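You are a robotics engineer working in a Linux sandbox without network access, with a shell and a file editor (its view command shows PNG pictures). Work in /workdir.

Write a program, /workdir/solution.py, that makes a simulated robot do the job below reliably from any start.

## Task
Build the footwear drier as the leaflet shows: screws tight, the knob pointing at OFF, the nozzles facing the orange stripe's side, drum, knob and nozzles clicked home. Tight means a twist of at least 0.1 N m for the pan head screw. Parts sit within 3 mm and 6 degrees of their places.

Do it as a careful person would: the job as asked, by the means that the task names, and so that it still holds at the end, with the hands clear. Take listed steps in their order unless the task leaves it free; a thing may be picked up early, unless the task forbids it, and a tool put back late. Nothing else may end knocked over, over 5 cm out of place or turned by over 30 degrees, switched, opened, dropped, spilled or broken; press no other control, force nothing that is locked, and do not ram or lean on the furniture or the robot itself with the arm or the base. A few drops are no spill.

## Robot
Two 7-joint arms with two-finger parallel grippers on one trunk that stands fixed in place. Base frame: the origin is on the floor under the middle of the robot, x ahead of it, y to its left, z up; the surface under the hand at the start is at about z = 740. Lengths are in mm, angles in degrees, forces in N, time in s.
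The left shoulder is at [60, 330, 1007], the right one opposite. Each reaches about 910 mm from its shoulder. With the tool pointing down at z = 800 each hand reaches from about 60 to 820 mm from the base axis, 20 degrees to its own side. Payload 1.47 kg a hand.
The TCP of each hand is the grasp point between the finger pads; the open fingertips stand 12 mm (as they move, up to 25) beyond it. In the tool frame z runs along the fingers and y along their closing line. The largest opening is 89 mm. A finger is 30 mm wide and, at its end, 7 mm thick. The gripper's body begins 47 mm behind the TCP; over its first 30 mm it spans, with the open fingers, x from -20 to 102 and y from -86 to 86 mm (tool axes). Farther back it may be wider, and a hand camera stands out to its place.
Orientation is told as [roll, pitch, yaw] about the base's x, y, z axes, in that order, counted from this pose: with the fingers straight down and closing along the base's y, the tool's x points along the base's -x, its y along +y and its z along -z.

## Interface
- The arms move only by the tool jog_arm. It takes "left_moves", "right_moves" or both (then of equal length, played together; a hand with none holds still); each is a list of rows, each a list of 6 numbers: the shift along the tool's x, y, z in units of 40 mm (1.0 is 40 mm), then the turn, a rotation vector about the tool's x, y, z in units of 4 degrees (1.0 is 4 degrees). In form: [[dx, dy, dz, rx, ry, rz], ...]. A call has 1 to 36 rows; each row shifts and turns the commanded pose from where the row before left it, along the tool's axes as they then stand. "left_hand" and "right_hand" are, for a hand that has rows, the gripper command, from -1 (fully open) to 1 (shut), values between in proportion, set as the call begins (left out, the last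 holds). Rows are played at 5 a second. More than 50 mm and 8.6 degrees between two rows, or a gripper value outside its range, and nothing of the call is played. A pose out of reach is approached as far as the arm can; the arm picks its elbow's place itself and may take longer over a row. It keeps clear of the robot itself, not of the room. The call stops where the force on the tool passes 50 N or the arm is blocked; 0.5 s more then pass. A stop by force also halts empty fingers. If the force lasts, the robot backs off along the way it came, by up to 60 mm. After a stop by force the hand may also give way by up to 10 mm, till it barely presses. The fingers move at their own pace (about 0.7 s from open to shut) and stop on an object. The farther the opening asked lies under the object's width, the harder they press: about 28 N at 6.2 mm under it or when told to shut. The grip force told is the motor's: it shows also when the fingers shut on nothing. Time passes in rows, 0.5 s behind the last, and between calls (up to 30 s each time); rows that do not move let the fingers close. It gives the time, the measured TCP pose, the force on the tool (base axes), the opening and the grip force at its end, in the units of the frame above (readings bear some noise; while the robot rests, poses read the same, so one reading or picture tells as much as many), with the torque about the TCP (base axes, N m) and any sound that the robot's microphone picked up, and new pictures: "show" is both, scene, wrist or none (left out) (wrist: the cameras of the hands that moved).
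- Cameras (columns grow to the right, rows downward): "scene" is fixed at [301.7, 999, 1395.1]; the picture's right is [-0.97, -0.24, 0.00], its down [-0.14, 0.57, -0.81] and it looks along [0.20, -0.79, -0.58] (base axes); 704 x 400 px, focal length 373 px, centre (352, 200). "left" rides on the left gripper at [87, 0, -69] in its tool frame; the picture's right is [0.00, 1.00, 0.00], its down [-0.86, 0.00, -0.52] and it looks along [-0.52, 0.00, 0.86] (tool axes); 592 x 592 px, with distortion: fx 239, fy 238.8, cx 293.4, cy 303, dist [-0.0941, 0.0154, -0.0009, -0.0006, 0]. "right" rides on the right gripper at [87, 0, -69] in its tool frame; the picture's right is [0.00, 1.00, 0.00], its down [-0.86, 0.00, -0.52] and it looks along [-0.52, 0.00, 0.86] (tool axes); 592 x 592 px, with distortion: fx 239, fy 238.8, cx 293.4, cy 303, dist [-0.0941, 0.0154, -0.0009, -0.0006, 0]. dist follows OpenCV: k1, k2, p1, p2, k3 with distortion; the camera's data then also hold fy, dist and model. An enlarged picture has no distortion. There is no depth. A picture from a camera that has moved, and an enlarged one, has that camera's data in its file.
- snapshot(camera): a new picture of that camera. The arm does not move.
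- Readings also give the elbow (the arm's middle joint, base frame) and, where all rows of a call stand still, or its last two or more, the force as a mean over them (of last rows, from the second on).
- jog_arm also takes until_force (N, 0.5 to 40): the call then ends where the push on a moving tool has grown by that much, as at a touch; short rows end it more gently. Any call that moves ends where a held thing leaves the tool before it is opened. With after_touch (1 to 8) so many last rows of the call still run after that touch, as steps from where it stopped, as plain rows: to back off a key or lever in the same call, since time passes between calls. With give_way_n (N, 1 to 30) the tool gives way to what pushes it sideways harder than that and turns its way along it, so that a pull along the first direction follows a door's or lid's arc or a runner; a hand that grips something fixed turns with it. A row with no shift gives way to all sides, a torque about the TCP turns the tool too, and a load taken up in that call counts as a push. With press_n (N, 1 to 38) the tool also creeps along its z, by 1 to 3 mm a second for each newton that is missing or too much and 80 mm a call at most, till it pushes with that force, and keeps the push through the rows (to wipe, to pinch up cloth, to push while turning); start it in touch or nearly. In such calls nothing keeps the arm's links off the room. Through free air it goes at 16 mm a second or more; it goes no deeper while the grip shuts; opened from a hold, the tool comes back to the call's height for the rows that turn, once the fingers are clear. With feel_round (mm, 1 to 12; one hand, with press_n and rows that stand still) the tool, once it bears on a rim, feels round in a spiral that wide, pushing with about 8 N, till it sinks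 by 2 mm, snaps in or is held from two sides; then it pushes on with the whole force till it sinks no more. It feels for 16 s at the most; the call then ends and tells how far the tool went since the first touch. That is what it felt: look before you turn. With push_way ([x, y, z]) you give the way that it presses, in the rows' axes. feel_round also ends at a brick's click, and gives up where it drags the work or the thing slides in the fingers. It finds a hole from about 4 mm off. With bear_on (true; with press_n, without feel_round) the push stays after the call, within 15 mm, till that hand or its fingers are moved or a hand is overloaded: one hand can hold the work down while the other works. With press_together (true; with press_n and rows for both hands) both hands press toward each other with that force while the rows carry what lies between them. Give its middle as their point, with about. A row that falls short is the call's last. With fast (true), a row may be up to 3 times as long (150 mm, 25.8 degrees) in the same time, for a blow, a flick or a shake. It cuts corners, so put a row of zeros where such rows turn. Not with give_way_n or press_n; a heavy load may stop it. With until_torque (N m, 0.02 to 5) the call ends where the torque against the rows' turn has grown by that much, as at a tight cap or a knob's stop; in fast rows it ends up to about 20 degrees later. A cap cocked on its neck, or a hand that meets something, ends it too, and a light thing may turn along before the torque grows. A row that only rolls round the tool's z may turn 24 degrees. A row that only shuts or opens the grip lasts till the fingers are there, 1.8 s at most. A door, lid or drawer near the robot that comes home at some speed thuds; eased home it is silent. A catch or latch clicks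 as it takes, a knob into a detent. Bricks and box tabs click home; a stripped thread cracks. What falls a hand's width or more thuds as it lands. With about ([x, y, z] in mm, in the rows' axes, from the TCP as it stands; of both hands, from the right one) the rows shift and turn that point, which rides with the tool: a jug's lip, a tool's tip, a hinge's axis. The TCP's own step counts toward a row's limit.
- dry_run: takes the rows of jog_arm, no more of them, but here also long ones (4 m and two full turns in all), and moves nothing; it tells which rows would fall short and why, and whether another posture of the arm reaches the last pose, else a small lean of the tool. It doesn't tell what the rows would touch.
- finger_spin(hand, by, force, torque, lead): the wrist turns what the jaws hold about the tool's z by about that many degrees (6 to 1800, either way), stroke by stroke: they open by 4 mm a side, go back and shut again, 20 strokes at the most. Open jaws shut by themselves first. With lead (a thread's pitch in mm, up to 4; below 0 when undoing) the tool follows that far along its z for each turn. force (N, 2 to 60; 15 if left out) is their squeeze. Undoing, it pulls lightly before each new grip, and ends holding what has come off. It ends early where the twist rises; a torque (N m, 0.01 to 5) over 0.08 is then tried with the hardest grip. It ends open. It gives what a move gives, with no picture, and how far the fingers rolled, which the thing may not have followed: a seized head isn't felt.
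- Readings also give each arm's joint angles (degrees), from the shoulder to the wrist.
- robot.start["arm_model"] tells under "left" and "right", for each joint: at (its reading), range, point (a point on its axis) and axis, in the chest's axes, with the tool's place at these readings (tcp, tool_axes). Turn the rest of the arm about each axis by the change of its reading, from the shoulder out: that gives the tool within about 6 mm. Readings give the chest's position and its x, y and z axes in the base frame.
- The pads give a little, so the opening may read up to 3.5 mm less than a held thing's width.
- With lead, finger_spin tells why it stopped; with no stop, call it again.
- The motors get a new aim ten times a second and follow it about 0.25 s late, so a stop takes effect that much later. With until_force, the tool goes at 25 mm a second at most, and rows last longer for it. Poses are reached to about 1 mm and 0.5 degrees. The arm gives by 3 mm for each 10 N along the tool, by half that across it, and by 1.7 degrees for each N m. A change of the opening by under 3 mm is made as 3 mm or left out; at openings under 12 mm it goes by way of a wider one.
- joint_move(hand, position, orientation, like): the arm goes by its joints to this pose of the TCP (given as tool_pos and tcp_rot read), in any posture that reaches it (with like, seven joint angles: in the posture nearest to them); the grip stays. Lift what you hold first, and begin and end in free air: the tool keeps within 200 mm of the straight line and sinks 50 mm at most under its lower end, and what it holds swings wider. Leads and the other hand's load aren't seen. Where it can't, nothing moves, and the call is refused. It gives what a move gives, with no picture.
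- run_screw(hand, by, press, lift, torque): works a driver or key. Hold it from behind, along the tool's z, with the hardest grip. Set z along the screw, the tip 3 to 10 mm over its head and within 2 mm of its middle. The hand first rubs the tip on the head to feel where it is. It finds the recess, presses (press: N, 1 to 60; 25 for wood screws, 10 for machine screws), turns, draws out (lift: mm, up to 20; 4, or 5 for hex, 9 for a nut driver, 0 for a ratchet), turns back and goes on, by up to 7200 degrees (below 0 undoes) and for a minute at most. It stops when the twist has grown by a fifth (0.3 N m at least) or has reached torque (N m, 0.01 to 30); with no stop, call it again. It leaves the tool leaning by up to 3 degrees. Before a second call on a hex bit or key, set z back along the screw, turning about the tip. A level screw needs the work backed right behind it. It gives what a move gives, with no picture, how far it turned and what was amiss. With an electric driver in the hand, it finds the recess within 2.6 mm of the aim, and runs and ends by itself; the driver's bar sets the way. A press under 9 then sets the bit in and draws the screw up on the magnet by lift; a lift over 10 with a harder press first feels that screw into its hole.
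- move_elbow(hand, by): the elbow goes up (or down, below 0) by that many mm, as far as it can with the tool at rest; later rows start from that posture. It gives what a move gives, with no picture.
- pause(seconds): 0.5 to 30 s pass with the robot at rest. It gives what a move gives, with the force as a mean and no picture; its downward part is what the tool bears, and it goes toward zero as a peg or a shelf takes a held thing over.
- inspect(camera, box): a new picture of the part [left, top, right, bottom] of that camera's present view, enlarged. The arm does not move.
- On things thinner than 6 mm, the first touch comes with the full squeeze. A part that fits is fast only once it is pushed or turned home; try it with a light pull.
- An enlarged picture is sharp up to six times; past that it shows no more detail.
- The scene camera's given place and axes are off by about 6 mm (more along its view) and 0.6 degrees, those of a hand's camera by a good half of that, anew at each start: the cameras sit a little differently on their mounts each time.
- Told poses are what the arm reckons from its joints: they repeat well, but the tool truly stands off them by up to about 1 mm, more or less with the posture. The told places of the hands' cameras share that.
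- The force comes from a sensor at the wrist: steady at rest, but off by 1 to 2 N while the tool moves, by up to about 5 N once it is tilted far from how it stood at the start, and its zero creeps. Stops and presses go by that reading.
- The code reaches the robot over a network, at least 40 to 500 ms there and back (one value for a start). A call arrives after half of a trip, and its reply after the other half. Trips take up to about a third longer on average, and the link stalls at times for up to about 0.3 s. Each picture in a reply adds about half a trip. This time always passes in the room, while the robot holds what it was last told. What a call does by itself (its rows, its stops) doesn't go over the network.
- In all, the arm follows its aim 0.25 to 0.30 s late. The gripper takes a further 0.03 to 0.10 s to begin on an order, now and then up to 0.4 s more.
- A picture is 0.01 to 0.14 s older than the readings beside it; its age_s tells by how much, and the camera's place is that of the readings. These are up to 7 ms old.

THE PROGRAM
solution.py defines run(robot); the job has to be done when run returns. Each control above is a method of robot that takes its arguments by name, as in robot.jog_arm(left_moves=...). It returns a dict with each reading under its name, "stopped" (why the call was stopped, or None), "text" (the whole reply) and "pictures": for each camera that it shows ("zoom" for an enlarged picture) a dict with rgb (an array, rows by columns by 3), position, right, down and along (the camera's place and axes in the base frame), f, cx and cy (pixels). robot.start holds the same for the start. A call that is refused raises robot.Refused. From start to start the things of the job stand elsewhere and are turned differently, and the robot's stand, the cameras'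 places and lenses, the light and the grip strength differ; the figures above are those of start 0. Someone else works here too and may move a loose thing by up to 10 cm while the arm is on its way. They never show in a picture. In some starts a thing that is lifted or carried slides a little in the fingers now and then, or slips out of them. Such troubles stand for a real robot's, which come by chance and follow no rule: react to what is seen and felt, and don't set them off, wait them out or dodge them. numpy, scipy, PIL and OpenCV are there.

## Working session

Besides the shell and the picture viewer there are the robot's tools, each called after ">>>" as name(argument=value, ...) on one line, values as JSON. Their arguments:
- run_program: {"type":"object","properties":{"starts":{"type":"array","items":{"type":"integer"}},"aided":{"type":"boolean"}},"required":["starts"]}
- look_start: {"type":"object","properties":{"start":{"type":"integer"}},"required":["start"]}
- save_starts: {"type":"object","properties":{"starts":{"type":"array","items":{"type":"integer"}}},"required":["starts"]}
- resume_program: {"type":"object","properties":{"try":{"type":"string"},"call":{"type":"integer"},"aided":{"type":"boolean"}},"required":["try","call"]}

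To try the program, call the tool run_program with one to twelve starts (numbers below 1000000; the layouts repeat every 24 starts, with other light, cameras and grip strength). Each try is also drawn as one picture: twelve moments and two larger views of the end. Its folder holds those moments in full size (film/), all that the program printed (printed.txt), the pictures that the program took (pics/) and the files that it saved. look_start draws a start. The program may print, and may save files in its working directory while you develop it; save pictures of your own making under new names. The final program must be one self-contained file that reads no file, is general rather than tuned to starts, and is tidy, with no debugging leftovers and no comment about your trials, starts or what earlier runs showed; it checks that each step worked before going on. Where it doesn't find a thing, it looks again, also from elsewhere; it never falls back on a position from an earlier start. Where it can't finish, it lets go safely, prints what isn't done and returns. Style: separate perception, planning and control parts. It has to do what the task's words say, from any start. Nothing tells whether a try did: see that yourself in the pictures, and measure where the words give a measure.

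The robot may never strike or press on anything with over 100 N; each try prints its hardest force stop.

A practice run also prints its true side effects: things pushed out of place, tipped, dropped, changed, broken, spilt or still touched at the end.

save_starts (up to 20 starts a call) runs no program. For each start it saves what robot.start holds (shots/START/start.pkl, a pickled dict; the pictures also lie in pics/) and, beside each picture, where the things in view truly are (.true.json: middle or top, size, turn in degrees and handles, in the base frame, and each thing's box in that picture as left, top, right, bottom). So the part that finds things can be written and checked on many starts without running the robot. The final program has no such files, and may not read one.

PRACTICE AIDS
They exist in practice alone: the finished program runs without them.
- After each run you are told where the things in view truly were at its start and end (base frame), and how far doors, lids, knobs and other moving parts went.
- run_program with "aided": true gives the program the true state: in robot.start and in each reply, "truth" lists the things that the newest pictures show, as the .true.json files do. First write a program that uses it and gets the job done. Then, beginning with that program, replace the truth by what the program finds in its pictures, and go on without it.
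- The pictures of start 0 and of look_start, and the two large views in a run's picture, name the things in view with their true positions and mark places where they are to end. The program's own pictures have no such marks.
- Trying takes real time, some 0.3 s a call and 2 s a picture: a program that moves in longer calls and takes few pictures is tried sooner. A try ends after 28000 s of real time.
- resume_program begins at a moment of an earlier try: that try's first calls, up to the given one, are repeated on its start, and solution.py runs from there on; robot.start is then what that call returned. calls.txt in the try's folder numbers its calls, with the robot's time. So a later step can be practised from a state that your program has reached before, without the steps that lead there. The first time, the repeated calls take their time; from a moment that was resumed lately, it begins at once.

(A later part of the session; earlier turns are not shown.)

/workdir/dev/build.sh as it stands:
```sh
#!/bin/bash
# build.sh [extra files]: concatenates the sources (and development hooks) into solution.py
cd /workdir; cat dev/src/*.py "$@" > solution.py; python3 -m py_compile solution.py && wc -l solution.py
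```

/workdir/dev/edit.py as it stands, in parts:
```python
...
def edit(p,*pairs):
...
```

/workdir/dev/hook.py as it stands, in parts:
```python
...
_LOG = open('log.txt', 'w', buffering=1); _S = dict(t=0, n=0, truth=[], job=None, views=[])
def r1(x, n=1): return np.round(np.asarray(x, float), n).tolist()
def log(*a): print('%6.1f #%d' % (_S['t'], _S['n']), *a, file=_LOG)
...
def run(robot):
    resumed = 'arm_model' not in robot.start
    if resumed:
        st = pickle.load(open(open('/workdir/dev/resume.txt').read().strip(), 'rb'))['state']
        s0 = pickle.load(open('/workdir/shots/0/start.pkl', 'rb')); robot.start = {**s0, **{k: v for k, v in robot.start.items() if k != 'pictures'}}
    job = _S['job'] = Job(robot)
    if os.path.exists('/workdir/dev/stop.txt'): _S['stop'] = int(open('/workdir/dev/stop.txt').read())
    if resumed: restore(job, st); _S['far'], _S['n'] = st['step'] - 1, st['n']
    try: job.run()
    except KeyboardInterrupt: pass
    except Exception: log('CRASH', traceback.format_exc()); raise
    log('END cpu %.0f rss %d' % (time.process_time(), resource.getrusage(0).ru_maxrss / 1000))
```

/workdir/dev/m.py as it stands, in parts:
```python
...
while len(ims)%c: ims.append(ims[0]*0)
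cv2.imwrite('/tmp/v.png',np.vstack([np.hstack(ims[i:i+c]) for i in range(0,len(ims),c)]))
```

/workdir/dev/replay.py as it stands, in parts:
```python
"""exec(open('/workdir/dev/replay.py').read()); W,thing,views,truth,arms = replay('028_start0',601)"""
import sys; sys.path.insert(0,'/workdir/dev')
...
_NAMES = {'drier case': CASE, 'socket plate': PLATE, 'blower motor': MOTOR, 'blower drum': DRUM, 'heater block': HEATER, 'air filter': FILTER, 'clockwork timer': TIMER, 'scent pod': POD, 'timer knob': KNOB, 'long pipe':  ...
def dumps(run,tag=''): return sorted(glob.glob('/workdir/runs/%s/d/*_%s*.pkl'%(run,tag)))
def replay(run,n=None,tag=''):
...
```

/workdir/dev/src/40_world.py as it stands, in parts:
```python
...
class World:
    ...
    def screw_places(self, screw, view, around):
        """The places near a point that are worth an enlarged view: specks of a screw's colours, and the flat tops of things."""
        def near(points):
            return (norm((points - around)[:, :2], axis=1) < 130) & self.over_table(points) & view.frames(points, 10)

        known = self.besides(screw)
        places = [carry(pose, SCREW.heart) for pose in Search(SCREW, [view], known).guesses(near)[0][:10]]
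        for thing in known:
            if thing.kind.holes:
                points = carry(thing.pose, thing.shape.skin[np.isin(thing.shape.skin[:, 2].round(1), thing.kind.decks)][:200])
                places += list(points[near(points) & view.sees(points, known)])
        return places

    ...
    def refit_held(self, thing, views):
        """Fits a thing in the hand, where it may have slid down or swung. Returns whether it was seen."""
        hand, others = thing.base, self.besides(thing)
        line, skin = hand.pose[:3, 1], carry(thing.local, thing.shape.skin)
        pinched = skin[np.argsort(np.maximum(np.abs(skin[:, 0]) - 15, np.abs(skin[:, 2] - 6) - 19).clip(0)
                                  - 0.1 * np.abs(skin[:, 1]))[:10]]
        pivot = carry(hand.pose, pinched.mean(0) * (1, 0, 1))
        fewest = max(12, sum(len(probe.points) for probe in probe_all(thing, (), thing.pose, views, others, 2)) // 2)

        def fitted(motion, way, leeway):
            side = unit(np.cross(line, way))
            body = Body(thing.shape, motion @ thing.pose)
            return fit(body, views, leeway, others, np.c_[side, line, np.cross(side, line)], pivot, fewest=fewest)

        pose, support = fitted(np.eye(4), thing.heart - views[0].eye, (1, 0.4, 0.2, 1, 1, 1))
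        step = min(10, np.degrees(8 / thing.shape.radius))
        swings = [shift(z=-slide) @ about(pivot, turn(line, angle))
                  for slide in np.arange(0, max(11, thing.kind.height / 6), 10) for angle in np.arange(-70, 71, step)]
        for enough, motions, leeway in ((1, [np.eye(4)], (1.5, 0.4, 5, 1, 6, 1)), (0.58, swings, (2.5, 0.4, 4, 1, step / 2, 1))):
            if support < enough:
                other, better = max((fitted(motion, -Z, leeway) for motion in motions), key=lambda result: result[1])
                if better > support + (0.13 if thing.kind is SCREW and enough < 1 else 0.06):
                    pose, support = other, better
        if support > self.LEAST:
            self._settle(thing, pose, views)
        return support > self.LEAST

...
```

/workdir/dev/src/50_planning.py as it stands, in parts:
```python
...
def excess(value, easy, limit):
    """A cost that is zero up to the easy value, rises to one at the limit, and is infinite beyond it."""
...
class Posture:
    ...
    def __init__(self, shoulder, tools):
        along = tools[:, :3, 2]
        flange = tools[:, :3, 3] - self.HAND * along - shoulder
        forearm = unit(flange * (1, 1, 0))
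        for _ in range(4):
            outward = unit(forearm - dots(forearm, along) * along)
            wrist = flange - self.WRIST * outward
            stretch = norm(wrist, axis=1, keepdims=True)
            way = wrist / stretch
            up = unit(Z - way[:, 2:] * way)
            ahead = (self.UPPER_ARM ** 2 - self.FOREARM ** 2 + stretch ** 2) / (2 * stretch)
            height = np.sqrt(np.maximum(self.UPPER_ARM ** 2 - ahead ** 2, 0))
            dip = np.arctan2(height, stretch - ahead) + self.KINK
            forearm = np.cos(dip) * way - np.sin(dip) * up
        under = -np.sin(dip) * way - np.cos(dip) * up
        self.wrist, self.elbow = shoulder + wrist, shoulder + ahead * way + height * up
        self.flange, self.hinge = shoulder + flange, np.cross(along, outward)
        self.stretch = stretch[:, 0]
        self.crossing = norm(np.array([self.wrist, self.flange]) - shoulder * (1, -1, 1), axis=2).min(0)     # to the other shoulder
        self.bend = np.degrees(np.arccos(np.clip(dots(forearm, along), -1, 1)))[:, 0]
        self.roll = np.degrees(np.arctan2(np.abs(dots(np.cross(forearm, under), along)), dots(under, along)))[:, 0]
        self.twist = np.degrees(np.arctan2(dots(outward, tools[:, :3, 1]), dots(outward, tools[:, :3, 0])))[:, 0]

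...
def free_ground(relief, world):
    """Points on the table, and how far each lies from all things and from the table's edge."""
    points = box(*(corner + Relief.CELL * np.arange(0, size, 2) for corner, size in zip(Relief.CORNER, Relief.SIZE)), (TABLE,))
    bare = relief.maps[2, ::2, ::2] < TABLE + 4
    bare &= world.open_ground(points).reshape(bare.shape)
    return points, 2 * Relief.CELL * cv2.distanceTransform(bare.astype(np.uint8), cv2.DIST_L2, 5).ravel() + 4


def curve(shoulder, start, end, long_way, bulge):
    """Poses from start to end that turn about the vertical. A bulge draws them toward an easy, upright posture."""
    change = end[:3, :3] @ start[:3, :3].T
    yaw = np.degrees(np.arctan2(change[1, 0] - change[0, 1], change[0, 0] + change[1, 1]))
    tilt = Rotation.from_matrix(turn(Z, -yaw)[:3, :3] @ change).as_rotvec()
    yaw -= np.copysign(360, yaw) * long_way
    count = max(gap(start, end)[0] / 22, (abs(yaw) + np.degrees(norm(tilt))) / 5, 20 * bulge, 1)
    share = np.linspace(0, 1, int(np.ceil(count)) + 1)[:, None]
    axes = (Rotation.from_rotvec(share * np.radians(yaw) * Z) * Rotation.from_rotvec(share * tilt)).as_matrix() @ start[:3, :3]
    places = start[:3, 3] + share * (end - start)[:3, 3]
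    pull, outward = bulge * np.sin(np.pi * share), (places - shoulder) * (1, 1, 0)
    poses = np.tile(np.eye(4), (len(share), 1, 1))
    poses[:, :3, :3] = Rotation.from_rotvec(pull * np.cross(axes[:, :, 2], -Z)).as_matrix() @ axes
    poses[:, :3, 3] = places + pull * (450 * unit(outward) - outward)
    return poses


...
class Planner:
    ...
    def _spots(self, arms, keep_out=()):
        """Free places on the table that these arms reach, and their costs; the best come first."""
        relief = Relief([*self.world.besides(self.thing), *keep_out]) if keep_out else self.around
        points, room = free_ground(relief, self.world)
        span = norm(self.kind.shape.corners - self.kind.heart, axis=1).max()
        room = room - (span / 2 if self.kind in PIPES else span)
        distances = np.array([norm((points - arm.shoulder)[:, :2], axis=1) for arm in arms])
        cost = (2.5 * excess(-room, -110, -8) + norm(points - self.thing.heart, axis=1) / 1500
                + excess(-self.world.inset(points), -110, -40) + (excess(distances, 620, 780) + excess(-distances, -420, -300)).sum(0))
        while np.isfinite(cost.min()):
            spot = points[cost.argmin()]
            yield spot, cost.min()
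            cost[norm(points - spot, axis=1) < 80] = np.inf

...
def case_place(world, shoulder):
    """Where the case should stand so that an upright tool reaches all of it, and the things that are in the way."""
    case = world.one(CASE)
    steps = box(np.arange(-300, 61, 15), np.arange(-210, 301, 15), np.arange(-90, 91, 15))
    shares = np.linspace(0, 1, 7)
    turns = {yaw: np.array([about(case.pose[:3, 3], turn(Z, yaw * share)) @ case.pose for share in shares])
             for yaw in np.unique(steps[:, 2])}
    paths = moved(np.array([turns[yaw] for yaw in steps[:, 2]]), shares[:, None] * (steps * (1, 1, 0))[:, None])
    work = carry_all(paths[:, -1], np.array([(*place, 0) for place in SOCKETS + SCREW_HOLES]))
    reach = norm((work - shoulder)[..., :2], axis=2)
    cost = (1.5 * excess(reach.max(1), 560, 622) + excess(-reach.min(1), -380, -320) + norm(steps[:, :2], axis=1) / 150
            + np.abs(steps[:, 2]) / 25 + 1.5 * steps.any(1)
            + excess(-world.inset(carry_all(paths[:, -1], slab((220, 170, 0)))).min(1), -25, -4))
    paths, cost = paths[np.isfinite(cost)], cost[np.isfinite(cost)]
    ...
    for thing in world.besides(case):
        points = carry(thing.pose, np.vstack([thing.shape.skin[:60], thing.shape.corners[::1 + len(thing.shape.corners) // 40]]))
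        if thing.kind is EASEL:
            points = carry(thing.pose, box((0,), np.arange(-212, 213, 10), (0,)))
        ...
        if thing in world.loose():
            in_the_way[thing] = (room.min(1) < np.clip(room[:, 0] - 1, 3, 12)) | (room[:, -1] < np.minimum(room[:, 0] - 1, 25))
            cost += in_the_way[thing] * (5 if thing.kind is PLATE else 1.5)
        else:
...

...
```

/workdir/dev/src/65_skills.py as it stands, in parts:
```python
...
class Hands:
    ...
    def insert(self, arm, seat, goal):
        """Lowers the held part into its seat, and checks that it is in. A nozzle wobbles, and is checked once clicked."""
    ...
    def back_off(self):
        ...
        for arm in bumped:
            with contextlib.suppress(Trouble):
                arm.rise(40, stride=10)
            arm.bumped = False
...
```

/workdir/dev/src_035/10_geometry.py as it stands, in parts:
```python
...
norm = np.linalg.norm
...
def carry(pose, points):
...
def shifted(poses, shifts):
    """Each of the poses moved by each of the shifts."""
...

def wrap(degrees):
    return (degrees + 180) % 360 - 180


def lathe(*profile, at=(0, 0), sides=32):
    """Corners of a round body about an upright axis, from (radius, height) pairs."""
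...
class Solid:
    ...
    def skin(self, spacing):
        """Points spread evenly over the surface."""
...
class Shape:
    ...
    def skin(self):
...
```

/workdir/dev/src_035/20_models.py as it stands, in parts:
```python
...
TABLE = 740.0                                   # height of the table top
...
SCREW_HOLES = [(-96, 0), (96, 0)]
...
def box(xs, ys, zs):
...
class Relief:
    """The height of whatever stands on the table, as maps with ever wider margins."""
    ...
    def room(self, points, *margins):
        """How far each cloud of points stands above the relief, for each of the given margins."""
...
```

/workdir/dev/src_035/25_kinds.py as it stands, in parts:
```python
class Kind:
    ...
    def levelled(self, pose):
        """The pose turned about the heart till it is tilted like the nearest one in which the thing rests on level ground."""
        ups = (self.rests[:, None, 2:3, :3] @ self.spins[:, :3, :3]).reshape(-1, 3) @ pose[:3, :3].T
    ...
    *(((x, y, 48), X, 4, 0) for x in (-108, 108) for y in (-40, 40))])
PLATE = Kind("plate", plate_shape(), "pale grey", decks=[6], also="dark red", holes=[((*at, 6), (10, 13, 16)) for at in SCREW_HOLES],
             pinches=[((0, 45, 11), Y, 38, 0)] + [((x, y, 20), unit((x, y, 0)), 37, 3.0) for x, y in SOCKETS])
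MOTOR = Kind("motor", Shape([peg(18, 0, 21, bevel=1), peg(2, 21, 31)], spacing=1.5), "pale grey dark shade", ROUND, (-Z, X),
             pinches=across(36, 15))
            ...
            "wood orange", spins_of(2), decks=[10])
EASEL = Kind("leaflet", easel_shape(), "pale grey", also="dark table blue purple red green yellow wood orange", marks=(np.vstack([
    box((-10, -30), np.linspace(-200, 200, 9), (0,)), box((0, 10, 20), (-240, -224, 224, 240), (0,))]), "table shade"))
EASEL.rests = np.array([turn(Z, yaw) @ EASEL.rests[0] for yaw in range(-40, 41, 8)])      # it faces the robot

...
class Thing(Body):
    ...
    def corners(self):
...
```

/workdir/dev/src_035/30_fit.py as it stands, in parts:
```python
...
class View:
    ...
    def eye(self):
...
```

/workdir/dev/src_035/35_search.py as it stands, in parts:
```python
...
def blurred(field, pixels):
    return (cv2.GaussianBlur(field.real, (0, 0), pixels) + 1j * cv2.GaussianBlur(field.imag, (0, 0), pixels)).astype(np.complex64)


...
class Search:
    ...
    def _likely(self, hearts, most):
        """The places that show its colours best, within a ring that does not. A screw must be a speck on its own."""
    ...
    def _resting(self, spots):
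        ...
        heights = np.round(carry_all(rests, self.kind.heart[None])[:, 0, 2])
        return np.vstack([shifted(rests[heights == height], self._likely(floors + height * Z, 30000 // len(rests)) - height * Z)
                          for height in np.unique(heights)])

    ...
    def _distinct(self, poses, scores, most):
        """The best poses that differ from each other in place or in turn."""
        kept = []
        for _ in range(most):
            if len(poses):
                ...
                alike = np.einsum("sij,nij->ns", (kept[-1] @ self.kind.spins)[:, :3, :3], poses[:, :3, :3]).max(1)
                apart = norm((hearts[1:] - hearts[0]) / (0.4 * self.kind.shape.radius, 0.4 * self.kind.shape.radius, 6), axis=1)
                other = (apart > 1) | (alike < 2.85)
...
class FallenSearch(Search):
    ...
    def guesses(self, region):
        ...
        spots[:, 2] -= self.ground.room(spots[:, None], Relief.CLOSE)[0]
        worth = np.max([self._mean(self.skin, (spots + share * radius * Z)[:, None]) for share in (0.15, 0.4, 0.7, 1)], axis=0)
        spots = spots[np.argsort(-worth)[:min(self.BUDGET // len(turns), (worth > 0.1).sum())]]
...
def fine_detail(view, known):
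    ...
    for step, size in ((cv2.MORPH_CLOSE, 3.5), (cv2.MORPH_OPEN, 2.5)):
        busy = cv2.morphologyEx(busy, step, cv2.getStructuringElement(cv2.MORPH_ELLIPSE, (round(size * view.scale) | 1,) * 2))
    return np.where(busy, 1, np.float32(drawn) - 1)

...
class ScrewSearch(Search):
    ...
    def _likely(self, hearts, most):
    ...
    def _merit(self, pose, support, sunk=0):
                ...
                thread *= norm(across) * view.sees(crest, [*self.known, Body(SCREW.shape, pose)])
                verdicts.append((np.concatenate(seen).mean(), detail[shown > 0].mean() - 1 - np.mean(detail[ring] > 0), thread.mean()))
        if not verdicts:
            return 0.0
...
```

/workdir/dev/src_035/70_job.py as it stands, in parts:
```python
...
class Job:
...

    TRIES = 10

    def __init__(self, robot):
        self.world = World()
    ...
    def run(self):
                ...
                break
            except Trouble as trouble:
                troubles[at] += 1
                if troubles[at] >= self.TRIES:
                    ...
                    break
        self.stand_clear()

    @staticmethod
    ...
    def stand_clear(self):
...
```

```bash
cd /workdir; python3 - <<'E'
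import sys; sys.path.insert(0,'/workdir/dev')
from edit import *
edit('10',('''def wrap(degrees):
    return (degrees + 180) % 360 - 180


''',''))
edit('25',('''"""The pose turned about the heart till it is tilted like the nearest one in which the thing rests on level ground."""''','''"""The pose turned about the heart, as little as can be, so that the thing would rest on level ground."""'''),
('''decks=[6], also="dark red", holes=[((*at, 6), (10, 13, 16)) for at in SCREW_HOLES],
''','''decks=[6], also="dark red",
             holes=[((*at, 6), (10, 13, 16)) for at in SCREW_HOLES],
'''),
('''also="dark table blue purple red green yellow wood orange", marks=(np.vstack([
    box((-10, -30), np.linspace(-200, 200, 9), (0,)), box((0, 10, 20), (-240, -224, 224, 240), (0,))]), "table shade"))''',
'''also="dark table blue purple red green yellow wood orange",
             marks=(np.vstack([box((-10, -30), np.linspace(-200, 200, 9), (0,)),
                               box((0, 10, 20), (-240, -224, 224, 240), (0,))]), "table shade"))'''))
edit('35',('''    return (cv2.GaussianBlur(field.real, (0, 0), pixels) + 1j * cv2.GaussianBlur(field.imag, (0, 0), pixels)).astype(np.complex64)
''','''    real, imaginary = (cv2.GaussianBlur(part, (0, 0), pixels) for part in (field.real, field.imag))
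    return (real + 1j * imaginary).astype(np.complex64)
'''),
('''        return np.vstack([shifted(rests[heights == height], self._likely(floors + height * Z, 30000 // len(rests)) - height * Z)
''','''        most = 30000 // len(rests)
        return np.vstack([shifted(rests[heights == height], self._likely(floors + height * Z, most) - height * Z)
'''),
('''        kept = []
        for _ in range(most):''','''        kept, width = [], 0.4 * self.kind.shape.radius
        for _ in range(most):'''),
('''/ (0.4 * self.kind.shape.radius, 0.4 * self.kind.shape.radius, 6), axis=1)''','''/ (width, width, 6), axis=1)'''),
('''[:, None]) for share in (0.15, 0.4, 0.7, 1)], axis=0)''','''[:, None])
                        for share in (0.15, 0.4, 0.7, 1)], axis=0)'''),
('''        busy = cv2.morphologyEx(busy, step, cv2.getStructuringElement(cv2.MORPH_ELLIPSE, (round(size * view.scale) | 1,) * 2))
''','''        disc = cv2.getStructuringElement(cv2.MORPH_ELLIPSE, (round(size * view.scale) | 1,) * 2)
        busy = cv2.morphologyEx(busy, step, disc)
'''),
('''                verdicts.append((np.concatenate(seen).mean(), detail[shown > 0].mean() - 1 - np.mean(detail[ring] > 0), thread.mean()))
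''','''                patch = detail[shown > 0].mean() - 1 - np.mean(detail[ring] > 0)
                verdicts.append((np.concatenate(seen).mean(), patch, thread.mean()))
'''))
edit('40',('''"""The places near a point that are worth an enlarged view: specks of a screw's colours, and the flat tops of things."""''','''"""The places near a point that are worth an enlarged view: specks of a screw's colours, and flat tops."""'''),
('''                points = carry(thing.pose, thing.shape.skin[np.isin(thing.shape.skin[:, 2].round(1), thing.kind.decks)][:200])
''','''                on_top = np.isin(thing.shape.skin[:, 2].round(1), thing.kind.decks)
                points = carry(thing.pose, thing.shape.skin[on_top][:200])
'''),
('''        for enough, motions, leeway in ((1, [np.eye(4)], (1.5, 0.4, 5, 1, 6, 1)), (0.58, swings, (2.5, 0.4, 4, 1, step / 2, 1))):
''','''        for enough, motions, leeway in ((1, [np.eye(4)], (1.5, 0.4, 5, 1, 6, 1)),
                                        (0.58, swings, (2.5, 0.4, 4, 1, step / 2, 1))):
'''))
edit('50',('''        self.crossing = norm(np.array([self.wrist, self.flange]) - shoulder * (1, -1, 1), axis=2).min(0)     # to the other shoulder
''','''        other_shoulder = shoulder * (1, -1, 1)
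        self.crossing = norm(np.array([self.wrist, self.flange]) - other_shoulder, axis=2).min(0)
'''),
('''    points = box(*(corner + Relief.CELL * np.arange(0, size, 2) for corner, size in zip(Relief.CORNER, Relief.SIZE)), (TABLE,))
''','''    xs, ys = (corner + Relief.CELL * np.arange(0, size, 2) for corner, size in zip(Relief.CORNER, Relief.SIZE))
    points = box(xs, ys, (TABLE,))
'''),
('''    axes = (Rotation.from_rotvec(share * np.radians(yaw) * Z) * Rotation.from_rotvec(share * tilt)).as_matrix() @ start[:3, :3]
''','''    turns = Rotation.from_rotvec(share * np.radians(yaw) * Z) * Rotation.from_rotvec(share * tilt)
    axes = turns.as_matrix() @ start[:3, :3]
'''),
('''-110, -40) + (excess(distances, 620, 780)''','''-110, -40)
                + (excess(distances, 620, 780)'''),
('''        points = carry(thing.pose, np.vstack([thing.shape.skin[:60], thing.shape.corners[::1 + len(thing.shape.corners) // 40]]))
''','''        corners = thing.shape.corners[::1 + len(thing.shape.corners) // 40]
        points = carry(thing.pose, np.vstack([thing.shape.skin[:60], corners]))
'''),
('''            in_the_way[thing] = (room.min(1) < np.clip(room[:, 0] - 1, 3, 12)) | (room[:, -1] < np.minimum(room[:, 0] - 1, 25))
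''','''            in_the_way[thing] = ((room.min(1) < np.clip(room[:, 0] - 1, 3, 12))
                                 | (room[:, -1] < np.minimum(room[:, 0] - 1, 25)))
'''))
edit('70',('''    TRIES = 10
''','''    TRIES = 10
    FAULTS = Trouble, ValueError, IndexError    # the last two arise where a picture or a plan leaves nothing to reckon with
'''),
('''            except Trouble as trouble:
''','''            except self.FAULTS as trouble:
'''),
('''                    break
        self.stand_clear()''','''                    break
                print(f"Trying again to {at[0]}, as {trouble}.")
        self.stand_clear()'''),
('''                with contextlib.suppress(Trouble):
                    action(arm)''','''                with contextlib.suppress(*self.FAULTS):
                    action(arm)'''))
edit('/workdir/dev/hook.py',("def r1(x, n=1)","def wrap(d): return (d + 180) % 360 - 180\ndef r1(x, n=1)"))
edit('/workdir/dev/replay.py',("def dumps(run","def wrap(d): return (d + 180) % 360 - 180\ndef dumps(run"))
E
awk 'length>125 {print FILENAME":"FNR": "$0}' dev/src/*.py; dev/build.sh; cat dev/src/20_models.py | sed -n 1,30p; sed -n '/^class Relief/,$p' dev/src/20_models.py; (timeout 500 python3 /tmp/reg2.py 035_start22 > /tmp/a0.txt 2>&1 & timeout 500 python3 /tmp/reg2.py 035_start2 > /tmp/a1.txt 2>&1; wait); cut -c1-900 /tmp/a0.txt /tmp/a1.txt
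```

```text
3042 solution.py
# ---- The shapes. Each has its origin under its middle; the drier's front (the orange stripe) is toward -y. ----

TABLE = 740.0                                   # height of the table top
FLOOR, LEDGE = 8.0, 52.0                        # heights of the case's floor and of the posts that bear the plate
SOCKETS = [(x, y) for y in (50, -50) for x in (-70, 70)]
SCREW_HOLES = [(-96, 0), (96, 0)]
JIG_HOLES = [(-28.5, -30), (-28.5, 10)]
HOLSTER = (28, 33)                              # the hole in the jig's post, in which the screwdriver stands
HOLSTERED = shift(*HOLSTER, 11.5)


def box(xs, ys, zs):
    return np.array(list(itertools.product(xs, ys, zs)), float)


def tube(outer, inner, low, high, at=(0, 0)):
    return Solid(lathe((outer, low), (outer, high), at=at), lathe((inner, low - 1), (inner, high + 1), at=at))


def block(length, width, low, high, at=(0, 0), bevel=0.0):
    top = [(length - 2 * bevel, width - 2 * bevel, high)] if bevel else []
    return Solid(slab((length, width, low), (length, width, high - bevel), *top, at=at))


def peg(radius, low, high, at=(0, 0), bevel=0.0):
    top = [(radius - bevel, high)] if bevel else []
    return Solid(lathe((radius, low), (radius, high - bevel), *top, at=at))


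def case_shape():
class Relief:
    """The height of whatever stands on the table, as maps with ever wider margins."""

    CELL, CORNER, SIZE = 2.0, np.float32([100, -800]), (600, 1000)
    MARGINS = [(0, 0), (2, 0.6), (4, 3), (10, 8), (26, 20), (60, 50), (130, 110)]       # sideways and upward
    CLOSE, NARROW, WIDE, FOREARM, SAGGING = 1, 3, 4, 5, 6

    def __init__(self, bodies, floor=TABLE):
        top = np.full(self.SIZE, floor, np.float32)
        for body in bodies:
            skin = body.skin().astype(np.float32)
            np.maximum.at(top.ravel(), self._cells(skin), skin[:, 2])
        maps, rounds = [], 0
        for sideways, upward in self.MARGINS:
            for rounds in range(rounds + 1, int(sideways / self.CELL) + 1):
                top = cv2.dilate(top, cv2.getStructuringElement(cv2.MORPH_RECT if rounds % 2 else cv2.MORPH_CROSS, (3, 3)))
            maps.append(top + upward)
        self.maps = np.array(maps)

    def _cells(self, points):
        rows, columns = (np.clip(((points[..., axis] - self.CORNER[axis]) / self.CELL).astype(np.int32), 0, size - 1)
                         for axis, size in enumerate(self.SIZE))
        return rows * self.SIZE[1] + columns

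    def room(self, points, *margins):
        """How far each cloud of points stands above the relief, for each of the given margins."""
        cells = self._cells(points)
        return [(points[..., 2] - self.maps.ravel()[cells + margin * self.maps[0].size]).min(-1) for margin in margins]
035_start22 locate 41 23s ['0132 drum 0.80 [-1, -2, 1, 0, 0] 0s', '0496 screwdriver 0.69 None 3s', '0500 screwdriver 0.67 None 0s', '0504 screwdriver 0.74 None 0s', '0711 screwdriver 0.71 None 2s', '0715 screwdriver 0.72 None 0s', '0719 screwdriver 0.75 None 0s', '1010 screwdriver 0.68 None 2s', '1014 screwdriver 0.72 None 0s', '1207 nozzle 0.71 None 0s', '1239 nozzle 0.55 None 4s', '1243 nozzle 0.77 None 1s', '1248 nozzle 0.72 None 0s', '1268 nozzle 0.77 None 0s', '1302 nozzle 0.77 None 0s', '1322 nozzle 0.81 None 0s', '1347 nozzle 0.75 [-49, -160, -144, 13, 0] 0s', '1380 nozzle 0.70 None 0s', '1416 nozzle 0.78 None 0s']
035_start22 held 47 5s ['0344 screw 1.00 [-1, 0, 2, 0, 1] 0s', '0373 screw 1.00 [1, 0, 3, 0, -1] 0s', '0397 screwdriver 1.00 None 0s', '0407 screwdriver 1.00 None 0s', '0415 screwdriver 1.00 None 0s', '0424 screwdriver 1.00 None 0s', '0428 screwdriver 1.00 None 0s', '0435 screwdriver 1.00 None 0s', '0464 screwdriver 1.00 None 0s', '0477 screwdriver 1.00 None 0s', '0481 screwdriver 1.00 None 0s', '0513 screwdriver 1.00 None 0s', '0573 screwdriver 1.00 None 0s', '0579 screwdriver 1.00 None 0s', '0729 screwdriver 1.00 None 0s', '0791 screwdriver 1.00 None 0s', '0797 screwdriver 1.00 None 0s', '0853 screwdriver 1.00 None 0s', '0860 screwdriver 1.00 None 0s', '0916 screwdriver 1.00 None 0s', '0923 screwdriver 1.00 None 0s', '0985 screwdriver 1.00 None 0s', '1023 screwdriver 1.00 None 0s', '1257 nozzle 1.00 None 0s', '1277 nozzle 1.00 None 0s', '1310 nozzle 1.00 None 0s',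 '1332 nozzle 1.00 Non
035_start22 measure 42 15s ['0276 timer 1.00 [0, 1, 2, 0, 0] 0s', '0285 timer 1.00 [1, 1, 2, 0, 1] 0s', '0382 screw 1.00 [1, 2, -1, 0, -16] 0s', '0407 screw 1.00 [-1, -1, -2, 0, 1] 0s', '0415 screw 1.00 [0, 1, 1, 0, -15] 0s', '0424 screw 1.00 [1, 1, -6, 0, 1] 0s', '0451 screwdriver 1.00 None 0s', '0464 screw 1.00 [1, 2, -6, 0, 2] 0s', '0638 screwdriver 0.00 None 0s', '0642 screwdriver 0.00 None 0s', '0646 screwdriver 0.00 None 0s', '0698 screwdriver 0.00 None 0s', '0703 screwdriver 0.00 None 0s', '0707 screwdriver 0.00 None 0s', '1035 screwdriver 1.00 None 0s', '1063 pod 1.00 [0, 0, 3, 0, 1] 0s', '1123 long pipe 1.00 [-1, 0, 2, 0, 0] 0s', '1177 short pipe 1.00 [0, 0, 3, 0, 0] 0s', '1203 short pipe 1.00 [0, -1, 3, 0, 0] 0s', '1234 screwdriver 1.00 None 0s', '1295 nozzle 1.00 None 0s', '1374 nozzle 1.00 None 0s', '1409 nozzle 1.00 None 1s', '1468 nozzle 1.00 None 1s', '1473 screwdriver 1.0
035_start2 locate 38 22s ['0479 screwdriver 0.65 None 0s', '0483 screwdriver 0.69 None 0s', '0487 screwdriver 0.76 None 0s', '0619 screwdriver 0.51 None 1s', '0623 screwdriver 0.60 None 5s', '0627 screwdriver 0.72 None 1s', '0982 nozzle 0.79 None 0s', '1001 nozzle 0.76 [0, 0, 0, 24, -2] 0s', '1032 nozzle 0.78 None 0s', '1052 nozzle 0.75 [-133, -338, -144, -2, 0] 0s', '1088 nozzle 0.78 [-166, -492, -152, 148, 90] 0s', '1120 nozzle 0.73 [-163, -511, -152, 114, 90] 1s', '1125 nozzle 0.76 [-161, -512, -152, 114, 90] 0s', '1156 nozzle 0.76 [-139, -366, -144, 28, 0] 0s', '1187 nozzle 0.73 [-121, -598, -152, 35, 90] 0s', '1227 nozzle 0.77 [-118, -575, -153, 132, 90] 1s', '1235 nozzle 0.77 [-117, -576, -152, 132, 90] 0s', '1259 nozzle 0.76 [-140, -386, -144, 28, 0] 0s']
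035_start2 held 46 8s ['0353 screwdriver 1.00 None 0s', '0364 screwdriver 1.00 None 3s', '0368 screwdriver 1.00 None 0s', '0373 screwdriver 1.00 None 0s', '0382 screwdriver 1.00 None 0s', '0389 screwdriver 1.00 None 0s', '0398 screwdriver 1.00 None 0s', '0404 screwdriver 1.00 None 0s', '0413 screwdriver 1.00 None 0s', '0500 screwdriver 1.00 None 0s', '0568 screwdriver 1.00 None 0s', '0573 screwdriver 1.00 None 0s', '0636 screwdriver 1.00 None 0s', '0661 screwdriver 1.00 None 0s', '0671 screwdriver 1.00 None 0s', '0675 screwdriver 1.00 None 0s', '0682 screwdriver 1.00 None 0s', '0732 screwdriver 1.00 None 0s', '0743 screwdriver 1.00 None 0s', '0747 screwdriver 1.00 None 0s', '0752 screwdriver 1.00 None 0s', '0990 nozzle 1.00 [-1, 0, 0, 17, -1] 0s', '1009 nozzle 1.00 None 0s', '1041 nozzle 1.00 [-133, -338, -74, -2, 1] 0s', '1062 nozzle 1.00 None 0s', '1137 nozzle 1.00 None 0s', '1142 nozz
035_start2 measure 44 17s ['0353 screw 1.00 [-2, 0, -2, 0, 1] 0s', '0364 screw 1.00 [-1, -1, 9, 0, 1] 0s', '0475 screw 1.00 [-1, 0, 2, 0, 1] 0s', '0584 screwdriver 1.00 None 0s', '0597 screwdriver 1.00 None 0s', '0647 screwdriver 1.00 None 0s', '0718 screwdriver 1.00 None 0s', '0813 screwdriver 1.00 None 0s', '1028 nozzle 1.00 None 1s', '1082 nozzle 1.00 None 1s', '1109 nozzle 1.00 None 0s', '1114 screwdriver 1.00 None 0s', '1183 nozzle 1.00 None 0s', '1208 screw 0.00 [50, -185, -1, 0, 0] 0s', '1214 nozzle 1.00 None 0s', '1221 screwdriver 1.00 None 0s', '1288 nozzle 1.00 None 0s', '1294 screwdriver 1.00 None 0s', '1308 screw 0.00 [50, -185, -1, 0, 0] 0s', '1313 nozzle 1.00 None 0s']
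```

```bash
cd /workdir; rm -rf dev/src_038; cp -r dev/src dev/src_038; dev/build.sh; cp solution.py /tmp/sol_038.py; tail -5 solution.py
```

```text
3042 solution.py
        raise Trouble("the screw does not get tight")


def run(robot):
    Job(robot).run()
```

>>> run_program(starts=[103,118,98,110])

```text
start 103: the program ran to its end; ended at 1943 s after 870 calls; force stops 0; side effects: none; picture: runs/038_start103/film.png
truly, at the start (base frame, mm): drier case middle [710.0, 279.0, 769.0], turned -91.0 degrees; blower motor middle [490.0, 207.0, 755.0], turned -128.0 degrees; clockwork timer middle [585.0, 134.0, 771.0], turned -82.0 degrees; air filter middle [513.0, 64.0, 760.0], turned -13.0 degrees; heater block middle [621.0, -59.0, 760.0], turned 0.0 degrees; heater block middle [530.0, -143.0, 760.0], turned 67.0 degrees; socket plate middle [768.0, 620.0, 755.0], turned 59.0 degrees; scent pod middle [496.0, 295.0, 752.0], turned 135.0 degrees; long pipe middle [760.0, -126.0, 830.0], turned -90.0 degrees; long pipe middle [760.0, -62.0, 830.0], turned -90.0 degrees; short pipe middle [842.0, -219.0, 790.0], turned 48.0 degrees; short pipe middle [546.0, -60.0, 790.0], turned -61.0 degrees; blower drum middle [571.0, 260.0, 748.0], turned 85.0 degrees; pan head screw middle [491.0, 692.0, 744.0], turned -24.0 degrees; pan head screw middle [510.0, 503.0, 744.0], turned 151.0 degrees; timer knob middle [456.0, 400.0, 748.0], turned 59.0 degrees
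truly, at the end (base frame, mm): drier case middle [619.0, 355.0, 769.0], turned -91.0 degrees; socket plate middle [619.0, 355.0, 807.0], turned -91.0 degrees; scent pod middle [664.0, 354.0, 810.0], turned 175.0 degrees; long pipe middle [668.0, 284.0, 878.0], turned -30.0 degrees; long pipe middle [670.0, 424.0, 878.0], turned -97.0 degrees; short pipe middle [568.0, 286.0, 848.0], turned 65.0 degrees; short pipe middle [570.0, 426.0, 848.0], turned 58.0 degrees; pan head screw middle [618.0, 259.0, 792.0], turned 31.0 degrees; pan head screw middle [621.0, 451.0, 792.0], turned 50.0 degrees; timer knob middle [571.0, 355.0, 808.0], turned -91.0 degrees; air nozzle middle [558.0, 286.0, 908.0], turned -91.0 degrees; air nozzle middle [561.0, 426.0, 908.0], turned -91.0 degrees; air nozzle middle [658.0, 284.0, 968.0], turned -91.0 degrees; air nozzle middle [661.0, 424.0, 968.0], turned -91.0 degrees; cross screwdriver middle [549.0, 630.0, 854.0], turned -81.0 degrees; tool stand middle [522.0, 601.0, 782.0], turned -91.0 degrees
The footwear drier is built.

start 118: the program ran to its end; ended at 2231 s after 867 calls; force stops 1, the hardest at 50 N; side effects: none; picture: runs/038_start118/film.png
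truly, at the start (base frame, mm): drier case middle [617.0, 153.0, 769.0], turned -104.0 degrees; blower motor middle [432.0, 329.0, 755.0], turned -133.0 degrees; clockwork timer middle [361.0, 178.0, 771.0], turned -89.0 degrees; air filter middle [427.0, 3.0, 760.0], turned 15.0 degrees; heater block middle [421.0, -169.0, 760.0], turned 68.0 degrees; heater block middle [403.0, 68.0, 760.0], turned -61.0 degrees; socket plate middle [653.0, 443.0, 755.0], turned -83.0 degrees; scent pod middle [366.0, 331.0, 752.0], turned -33.0 degrees; long pipe middle [665.0, -226.0, 830.0], turned -90.0 degrees; long pipe middle [665.0, -162.0, 830.0], turned -90.0 degrees; short pipe middle [343.0, 28.0, 790.0], turned 73.0 degrees; short pipe middle [771.0, -67.0, 790.0], turned 49.0 degrees; blower drum middle [453.0, 143.0, 748.0], turned -83.0 degrees; pan head screw middle [362.0, 420.0, 744.0], turned 166.0 degrees; pan head screw middle [410.0, 454.0, 744.0], turned 159.0 degrees; timer knob middle [389.0, 250.0, 748.0], turned 128.0 degrees
truly, at the end (base frame, mm): drier case middle [603.0, 170.0, 769.0], turned -104.0 degrees; socket plate middle [602.0, 170.0, 807.0], turned -104.0 degrees; scent pod middle [646.0, 160.0, 810.0], turned -51.0 degrees; long pipe middle [634.0, 90.0, 878.0], turned -33.0 degrees; long pipe middle [668.0, 226.0, 878.0], turned -28.0 degrees; short pipe middle [571.0, 250.0, 848.0], turned -177.0 degrees; short pipe middle [537.0, 114.0, 848.0], turned 52.0 degrees; pan head screw middle [626.0, 263.0, 792.0], turned -126.0 degrees; timer knob middle [556.0, 182.0, 808.0], turned -104.0 degrees; air nozzle middle [562.0, 252.0, 908.0], turned -104.0 degrees; air nozzle middle [625.0, 92.0, 968.0], turned -103.0 degrees; air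 nozzle middle [528.0, 116.0, 908.0], turned -104.0 degrees; air nozzle middle [658.0, 228.0, 968.0], turned -104.0 degrees; cross screwdriver middle [459.0, 590.0, 854.0], turned -77.0 degrees; tool stand middle [435.0, 557.0, 782.0], turned -84.0 degrees
The footwear drier is built.

start 98: the program ran to its end; ended at 2235 s after 947 calls; force stops 1, the hardest at 50 N; side effects: none; picture: runs/038_start98/film.png
truly, at the start (base frame, mm): drier case middle [641.0, 339.0, 769.0], turned 105.0 degrees; blower motor middle [441.0, 350.0, 755.0], turned 57.0 degrees; clockwork timer middle [555.0, 552.0, 771.0], turned -161.0 degrees; air filter middle [537.0, 166.0, 760.0], turned 6.0 degrees; heater block middle [468.0, 18.0, 760.0], turned -88.0 degrees; heater block middle [505.0, 72.0, 760.0], turned -31.0 degrees; socket plate middle [688.0, 599.0, 755.0], turned 90.0 degrees; scent pod middle [510.0, 756.0, 752.0], turned 61.0 degrees; long pipe middle [673.0, -132.0, 830.0], turned -87.0 degrees; long pipe middle [670.0, -68.0, 830.0], turned -87.0 degrees; short pipe middle [810.0, 32.0, 790.0], turned -131.0 degrees; short pipe middle [568.0, 113.0, 790.0], turned -23.0 degrees; blower drum middle [469.0, 238.0, 748.0], turned 52.0 degrees; pan head screw middle [574.0, 720.0, 744.0], turned -44.0 degrees; pan head screw middle [505.0, 521.0, 744.0], turned -85.0 degrees; timer knob middle [417.0, 501.0, 748.0], turned -33.0 degrees
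truly, at the end (base frame, mm): drier case middle [597.0, 327.0, 769.0], turned 107.0 degrees; socket plate middle [597.0, 327.0, 807.0], turned 107.0 degrees; scent pod middle [553.0, 314.0, 810.0], turned 16.0 degrees; long pipe middle [528.0, 379.0, 878.0], turned -23.0 degrees; long pipe middle [570.0, 246.0, 878.0], turned -24.0 degrees; short pipe middle [624.0, 409.0, 848.0], turned -155.0 degrees; short pipe middle [665.0, 275.0, 848.0], turned 32.0 degrees; pan head screw middle [569.0, 419.0, 792.0], turned -49.0 degrees; pan head screw middle [625.0, 235.0, 792.0], turned -129.0 degrees; timer knob middle [642.0, 342.0, 808.0], turned 106.0 degrees; air nozzle middle [633.0, 412.0, 908.0], turned 108.0 degrees; air nozzle middle [674.0, 278.0, 908.0], turned 107.0 degrees; air nozzle middle [537.0, 382.0, 968.0], turned 109.0 degrees; air nozzle middle [579.0, 249.0, 968.0], turned 107.0 degrees; cross screwdriver middle [493.0, 644.0, 854.0], turned -111.0 degrees; tool stand middle [462.0, 620.0, 782.0], turned -96.0 degrees
Trying again to tighten the screws, as the screw and the screwdriver's tip are not both seen.
Trying again to click the knob on, pointing at OFF, as the fingers shut to 0 mm on the knob.
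The footwear drier is built.

start 110: the program ran to its end; ended at 2070 s after 922 calls; force stops 1, the hardest at 50 N; side effects: none; picture: runs/038_start110/film.png
truly, at the start (base frame, mm): drier case middle [709.0, 211.0, 769.0], turned -104.0 degrees; blower motor middle [559.0, 111.0, 755.0], turned -95.0 degrees; clockwork timer middle [452.0, 138.0, 771.0], turned 172.0 degrees; air filter middle [499.0, 45.0, 760.0], turned -5.0 degrees; heater block middle [638.0, -125.0, 760.0], turned 6.0 degrees; heater block middle [559.0, -249.0, 760.0], turned -127.0 degrees; socket plate middle [734.0, 554.0, 755.0], turned 46.0 degrees; scent pod middle [436.0, 530.0, 752.0], turned -121.0 degrees; long pipe middle [760.0, -176.0, 830.0], turned -90.0 degrees; long pipe middle [760.0, -112.0, 830.0], turned -90.0 degrees; short pipe middle [760.0, -257.0, 790.0], turned 61.0 degrees; short pipe middle [890.0, -29.0, 790.0], turned -130.0 degrees; blower drum middle [522.0, 244.0, 748.0], turned -58.0 degrees; pan head screw middle [540.0, 664.0, 744.0], turned 125.0 degrees; pan head screw middle [578.0, 390.0, 744.0], turned -148.0 degrees; timer knob middle [489.0, 377.0, 748.0], turned -163.0 degrees
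truly, at the end (base frame, mm): drier case middle [602.0, 271.0, 769.0], turned -104.0 degrees; socket plate middle [601.0, 271.0, 807.0], turned -104.0 degrees; scent pod middle [645.0, 260.0, 810.0], turned -115.0 degrees; long pipe middle [633.0, 190.0, 878.0], turned -88.0 degrees; long pipe middle [667.0, 327.0, 878.0], turned -99.0 degrees; short pipe middle [570.0, 350.0, 848.0], turned 140.0 degrees; short pipe middle [536.0, 214.0, 848.0], turned 38.0 degrees; pan head screw middle [625.0, 364.0, 792.0], turned 124.0 degrees; pan head screw middle [578.0, 178.0, 792.0], turned -151.0 degrees; timer knob middle [555.0, 283.0, 808.0], turned -103.0 degrees; air nozzle middle [527.0, 217.0, 908.0], turned -103.0 degrees; air nozzle middle [560.0, 353.0, 908.0], turned -104.0 degrees; air nozzle middle [624.0, 193.0, 968.0], turned -103.0 degrees; air nozzle middle [657.0, 329.0, 968.0], turned -103.0 degrees; cross screwdriver middle [543.0, 580.0, 854.0], turned -93.0 degrees; tool stand middle [516.0, 550.0, 782.0], turned -90.0 degrees
Trying again to put the screws in their holes, as the fingers shut to 0 mm on the screw.
The footwear drier is built.
```

```bash
cd /workdir; ls runs/038_start118 runs/038_start118/film; head -c 600 runs/038_start118/calls.txt
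```

```text
runs/038_start118:
calls.txt
film
film.png
pics
printed.txt
solution.py

runs/038_start118/film:
00_0s.png
01_54s.png
02_119s.png
03_201s.png
04_314s.png
05_486s.png
06_664s.png
07_979s.png
08_1277s.png
09_1570s.png
10_1835s.png
11_2231s.png
1 4.6 s jog_arm
2 9.1 s jog_arm
3 10.7 s move_elbow
4 16.0 s jog_arm
5 21.0 s jog_arm
6 22.4 s pause
7 22.8 s snapshot
8 26.7 s jog_arm
9 28.1 s pause
10 28.5 s snapshot
11 32.4 s jog_arm
12 33.8 s move_elbow
13 35.1 s pause
14 35.5 s snapshot
15 39.8 s jog_arm
16 40.9 s jog_arm
17 42.0 s jog_arm
18 43.3 s pause
19 43.7 s snapshot
20 48.2 s jog_arm
21 49.3 s jog_arm
22 50.6 s pause
23 50.9 s snapshot
24 54.4 s jog_arm
25 55.8 s pause
26 56.1 s snapshot
27 62.0 s jog_arm
28 67.0 s jog_arm
29 68.5 s move_elbow
30 70.0 s pause
31 70.4 s snapshot
32 74.1 s jog_arm
33 75.4 s pause
34 75.8 s snapsho
```

View /workdir/runs/038_start118/film.png

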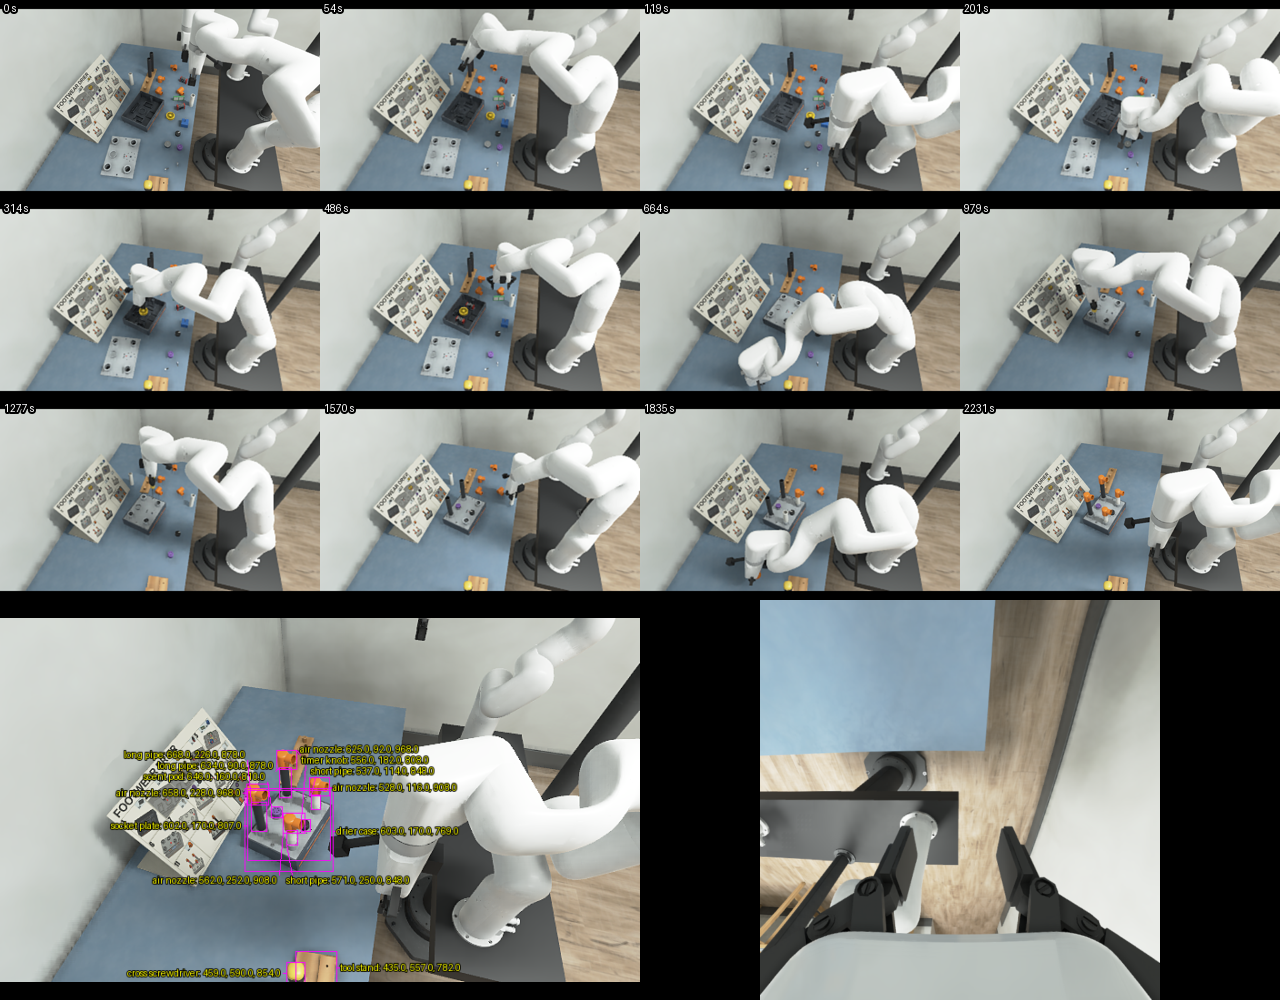

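```bash
cd /workdir; cat > dev/last.py <<'E'
"""last.py RUN [n]: the last pictures that a run took, as one sheet"""
import sys,glob,cv2,numpy as np,os
run=sys.argv[1]; n=int(sys.argv[2]) if len(sys.argv)>2 else 15
fs=sorted(glob.glob('/workdir/runs/%s/pics/*.png'%run),key=lambda f:int(os.path.basename(f).split('_')[0]))[-n:]
ims=[cv2.putText(cv2.resize(cv2.imread(f),(320,320),interpolation=cv2.INTER_AREA),os.path.basename(f)[:-4],(4,14),0,0.45,(0,0,255),1) for f in fs]
ims+=[np.zeros_like(ims[0])]*(-len(ims)%5)
cv2.imwrite('/tmp/v.png',np.vstack([np.hstack(ims[i:i+5]) for i in range(0,len(ims),5)]))
E
python3 dev/last.py 038_start118; ls runs/038_start118/pics | wc -l;  ls runs/038_start118/pics | tail -4; grep -c . runs/038_start118/calls.txt; grep run_screw runs/038_start118/calls.txt
```

```text
426
929_left.json
929_left.png
930_zoom.json
930_zoom.png
867
405 925.9 s run_screw
406 979.2 s run_screw
407 1035.1 s run_screw
408 1046.6 s run_screw
450 1189.7 s run_screw
451 1243.1 s run_screw
452 1276.8 s run_screw
```

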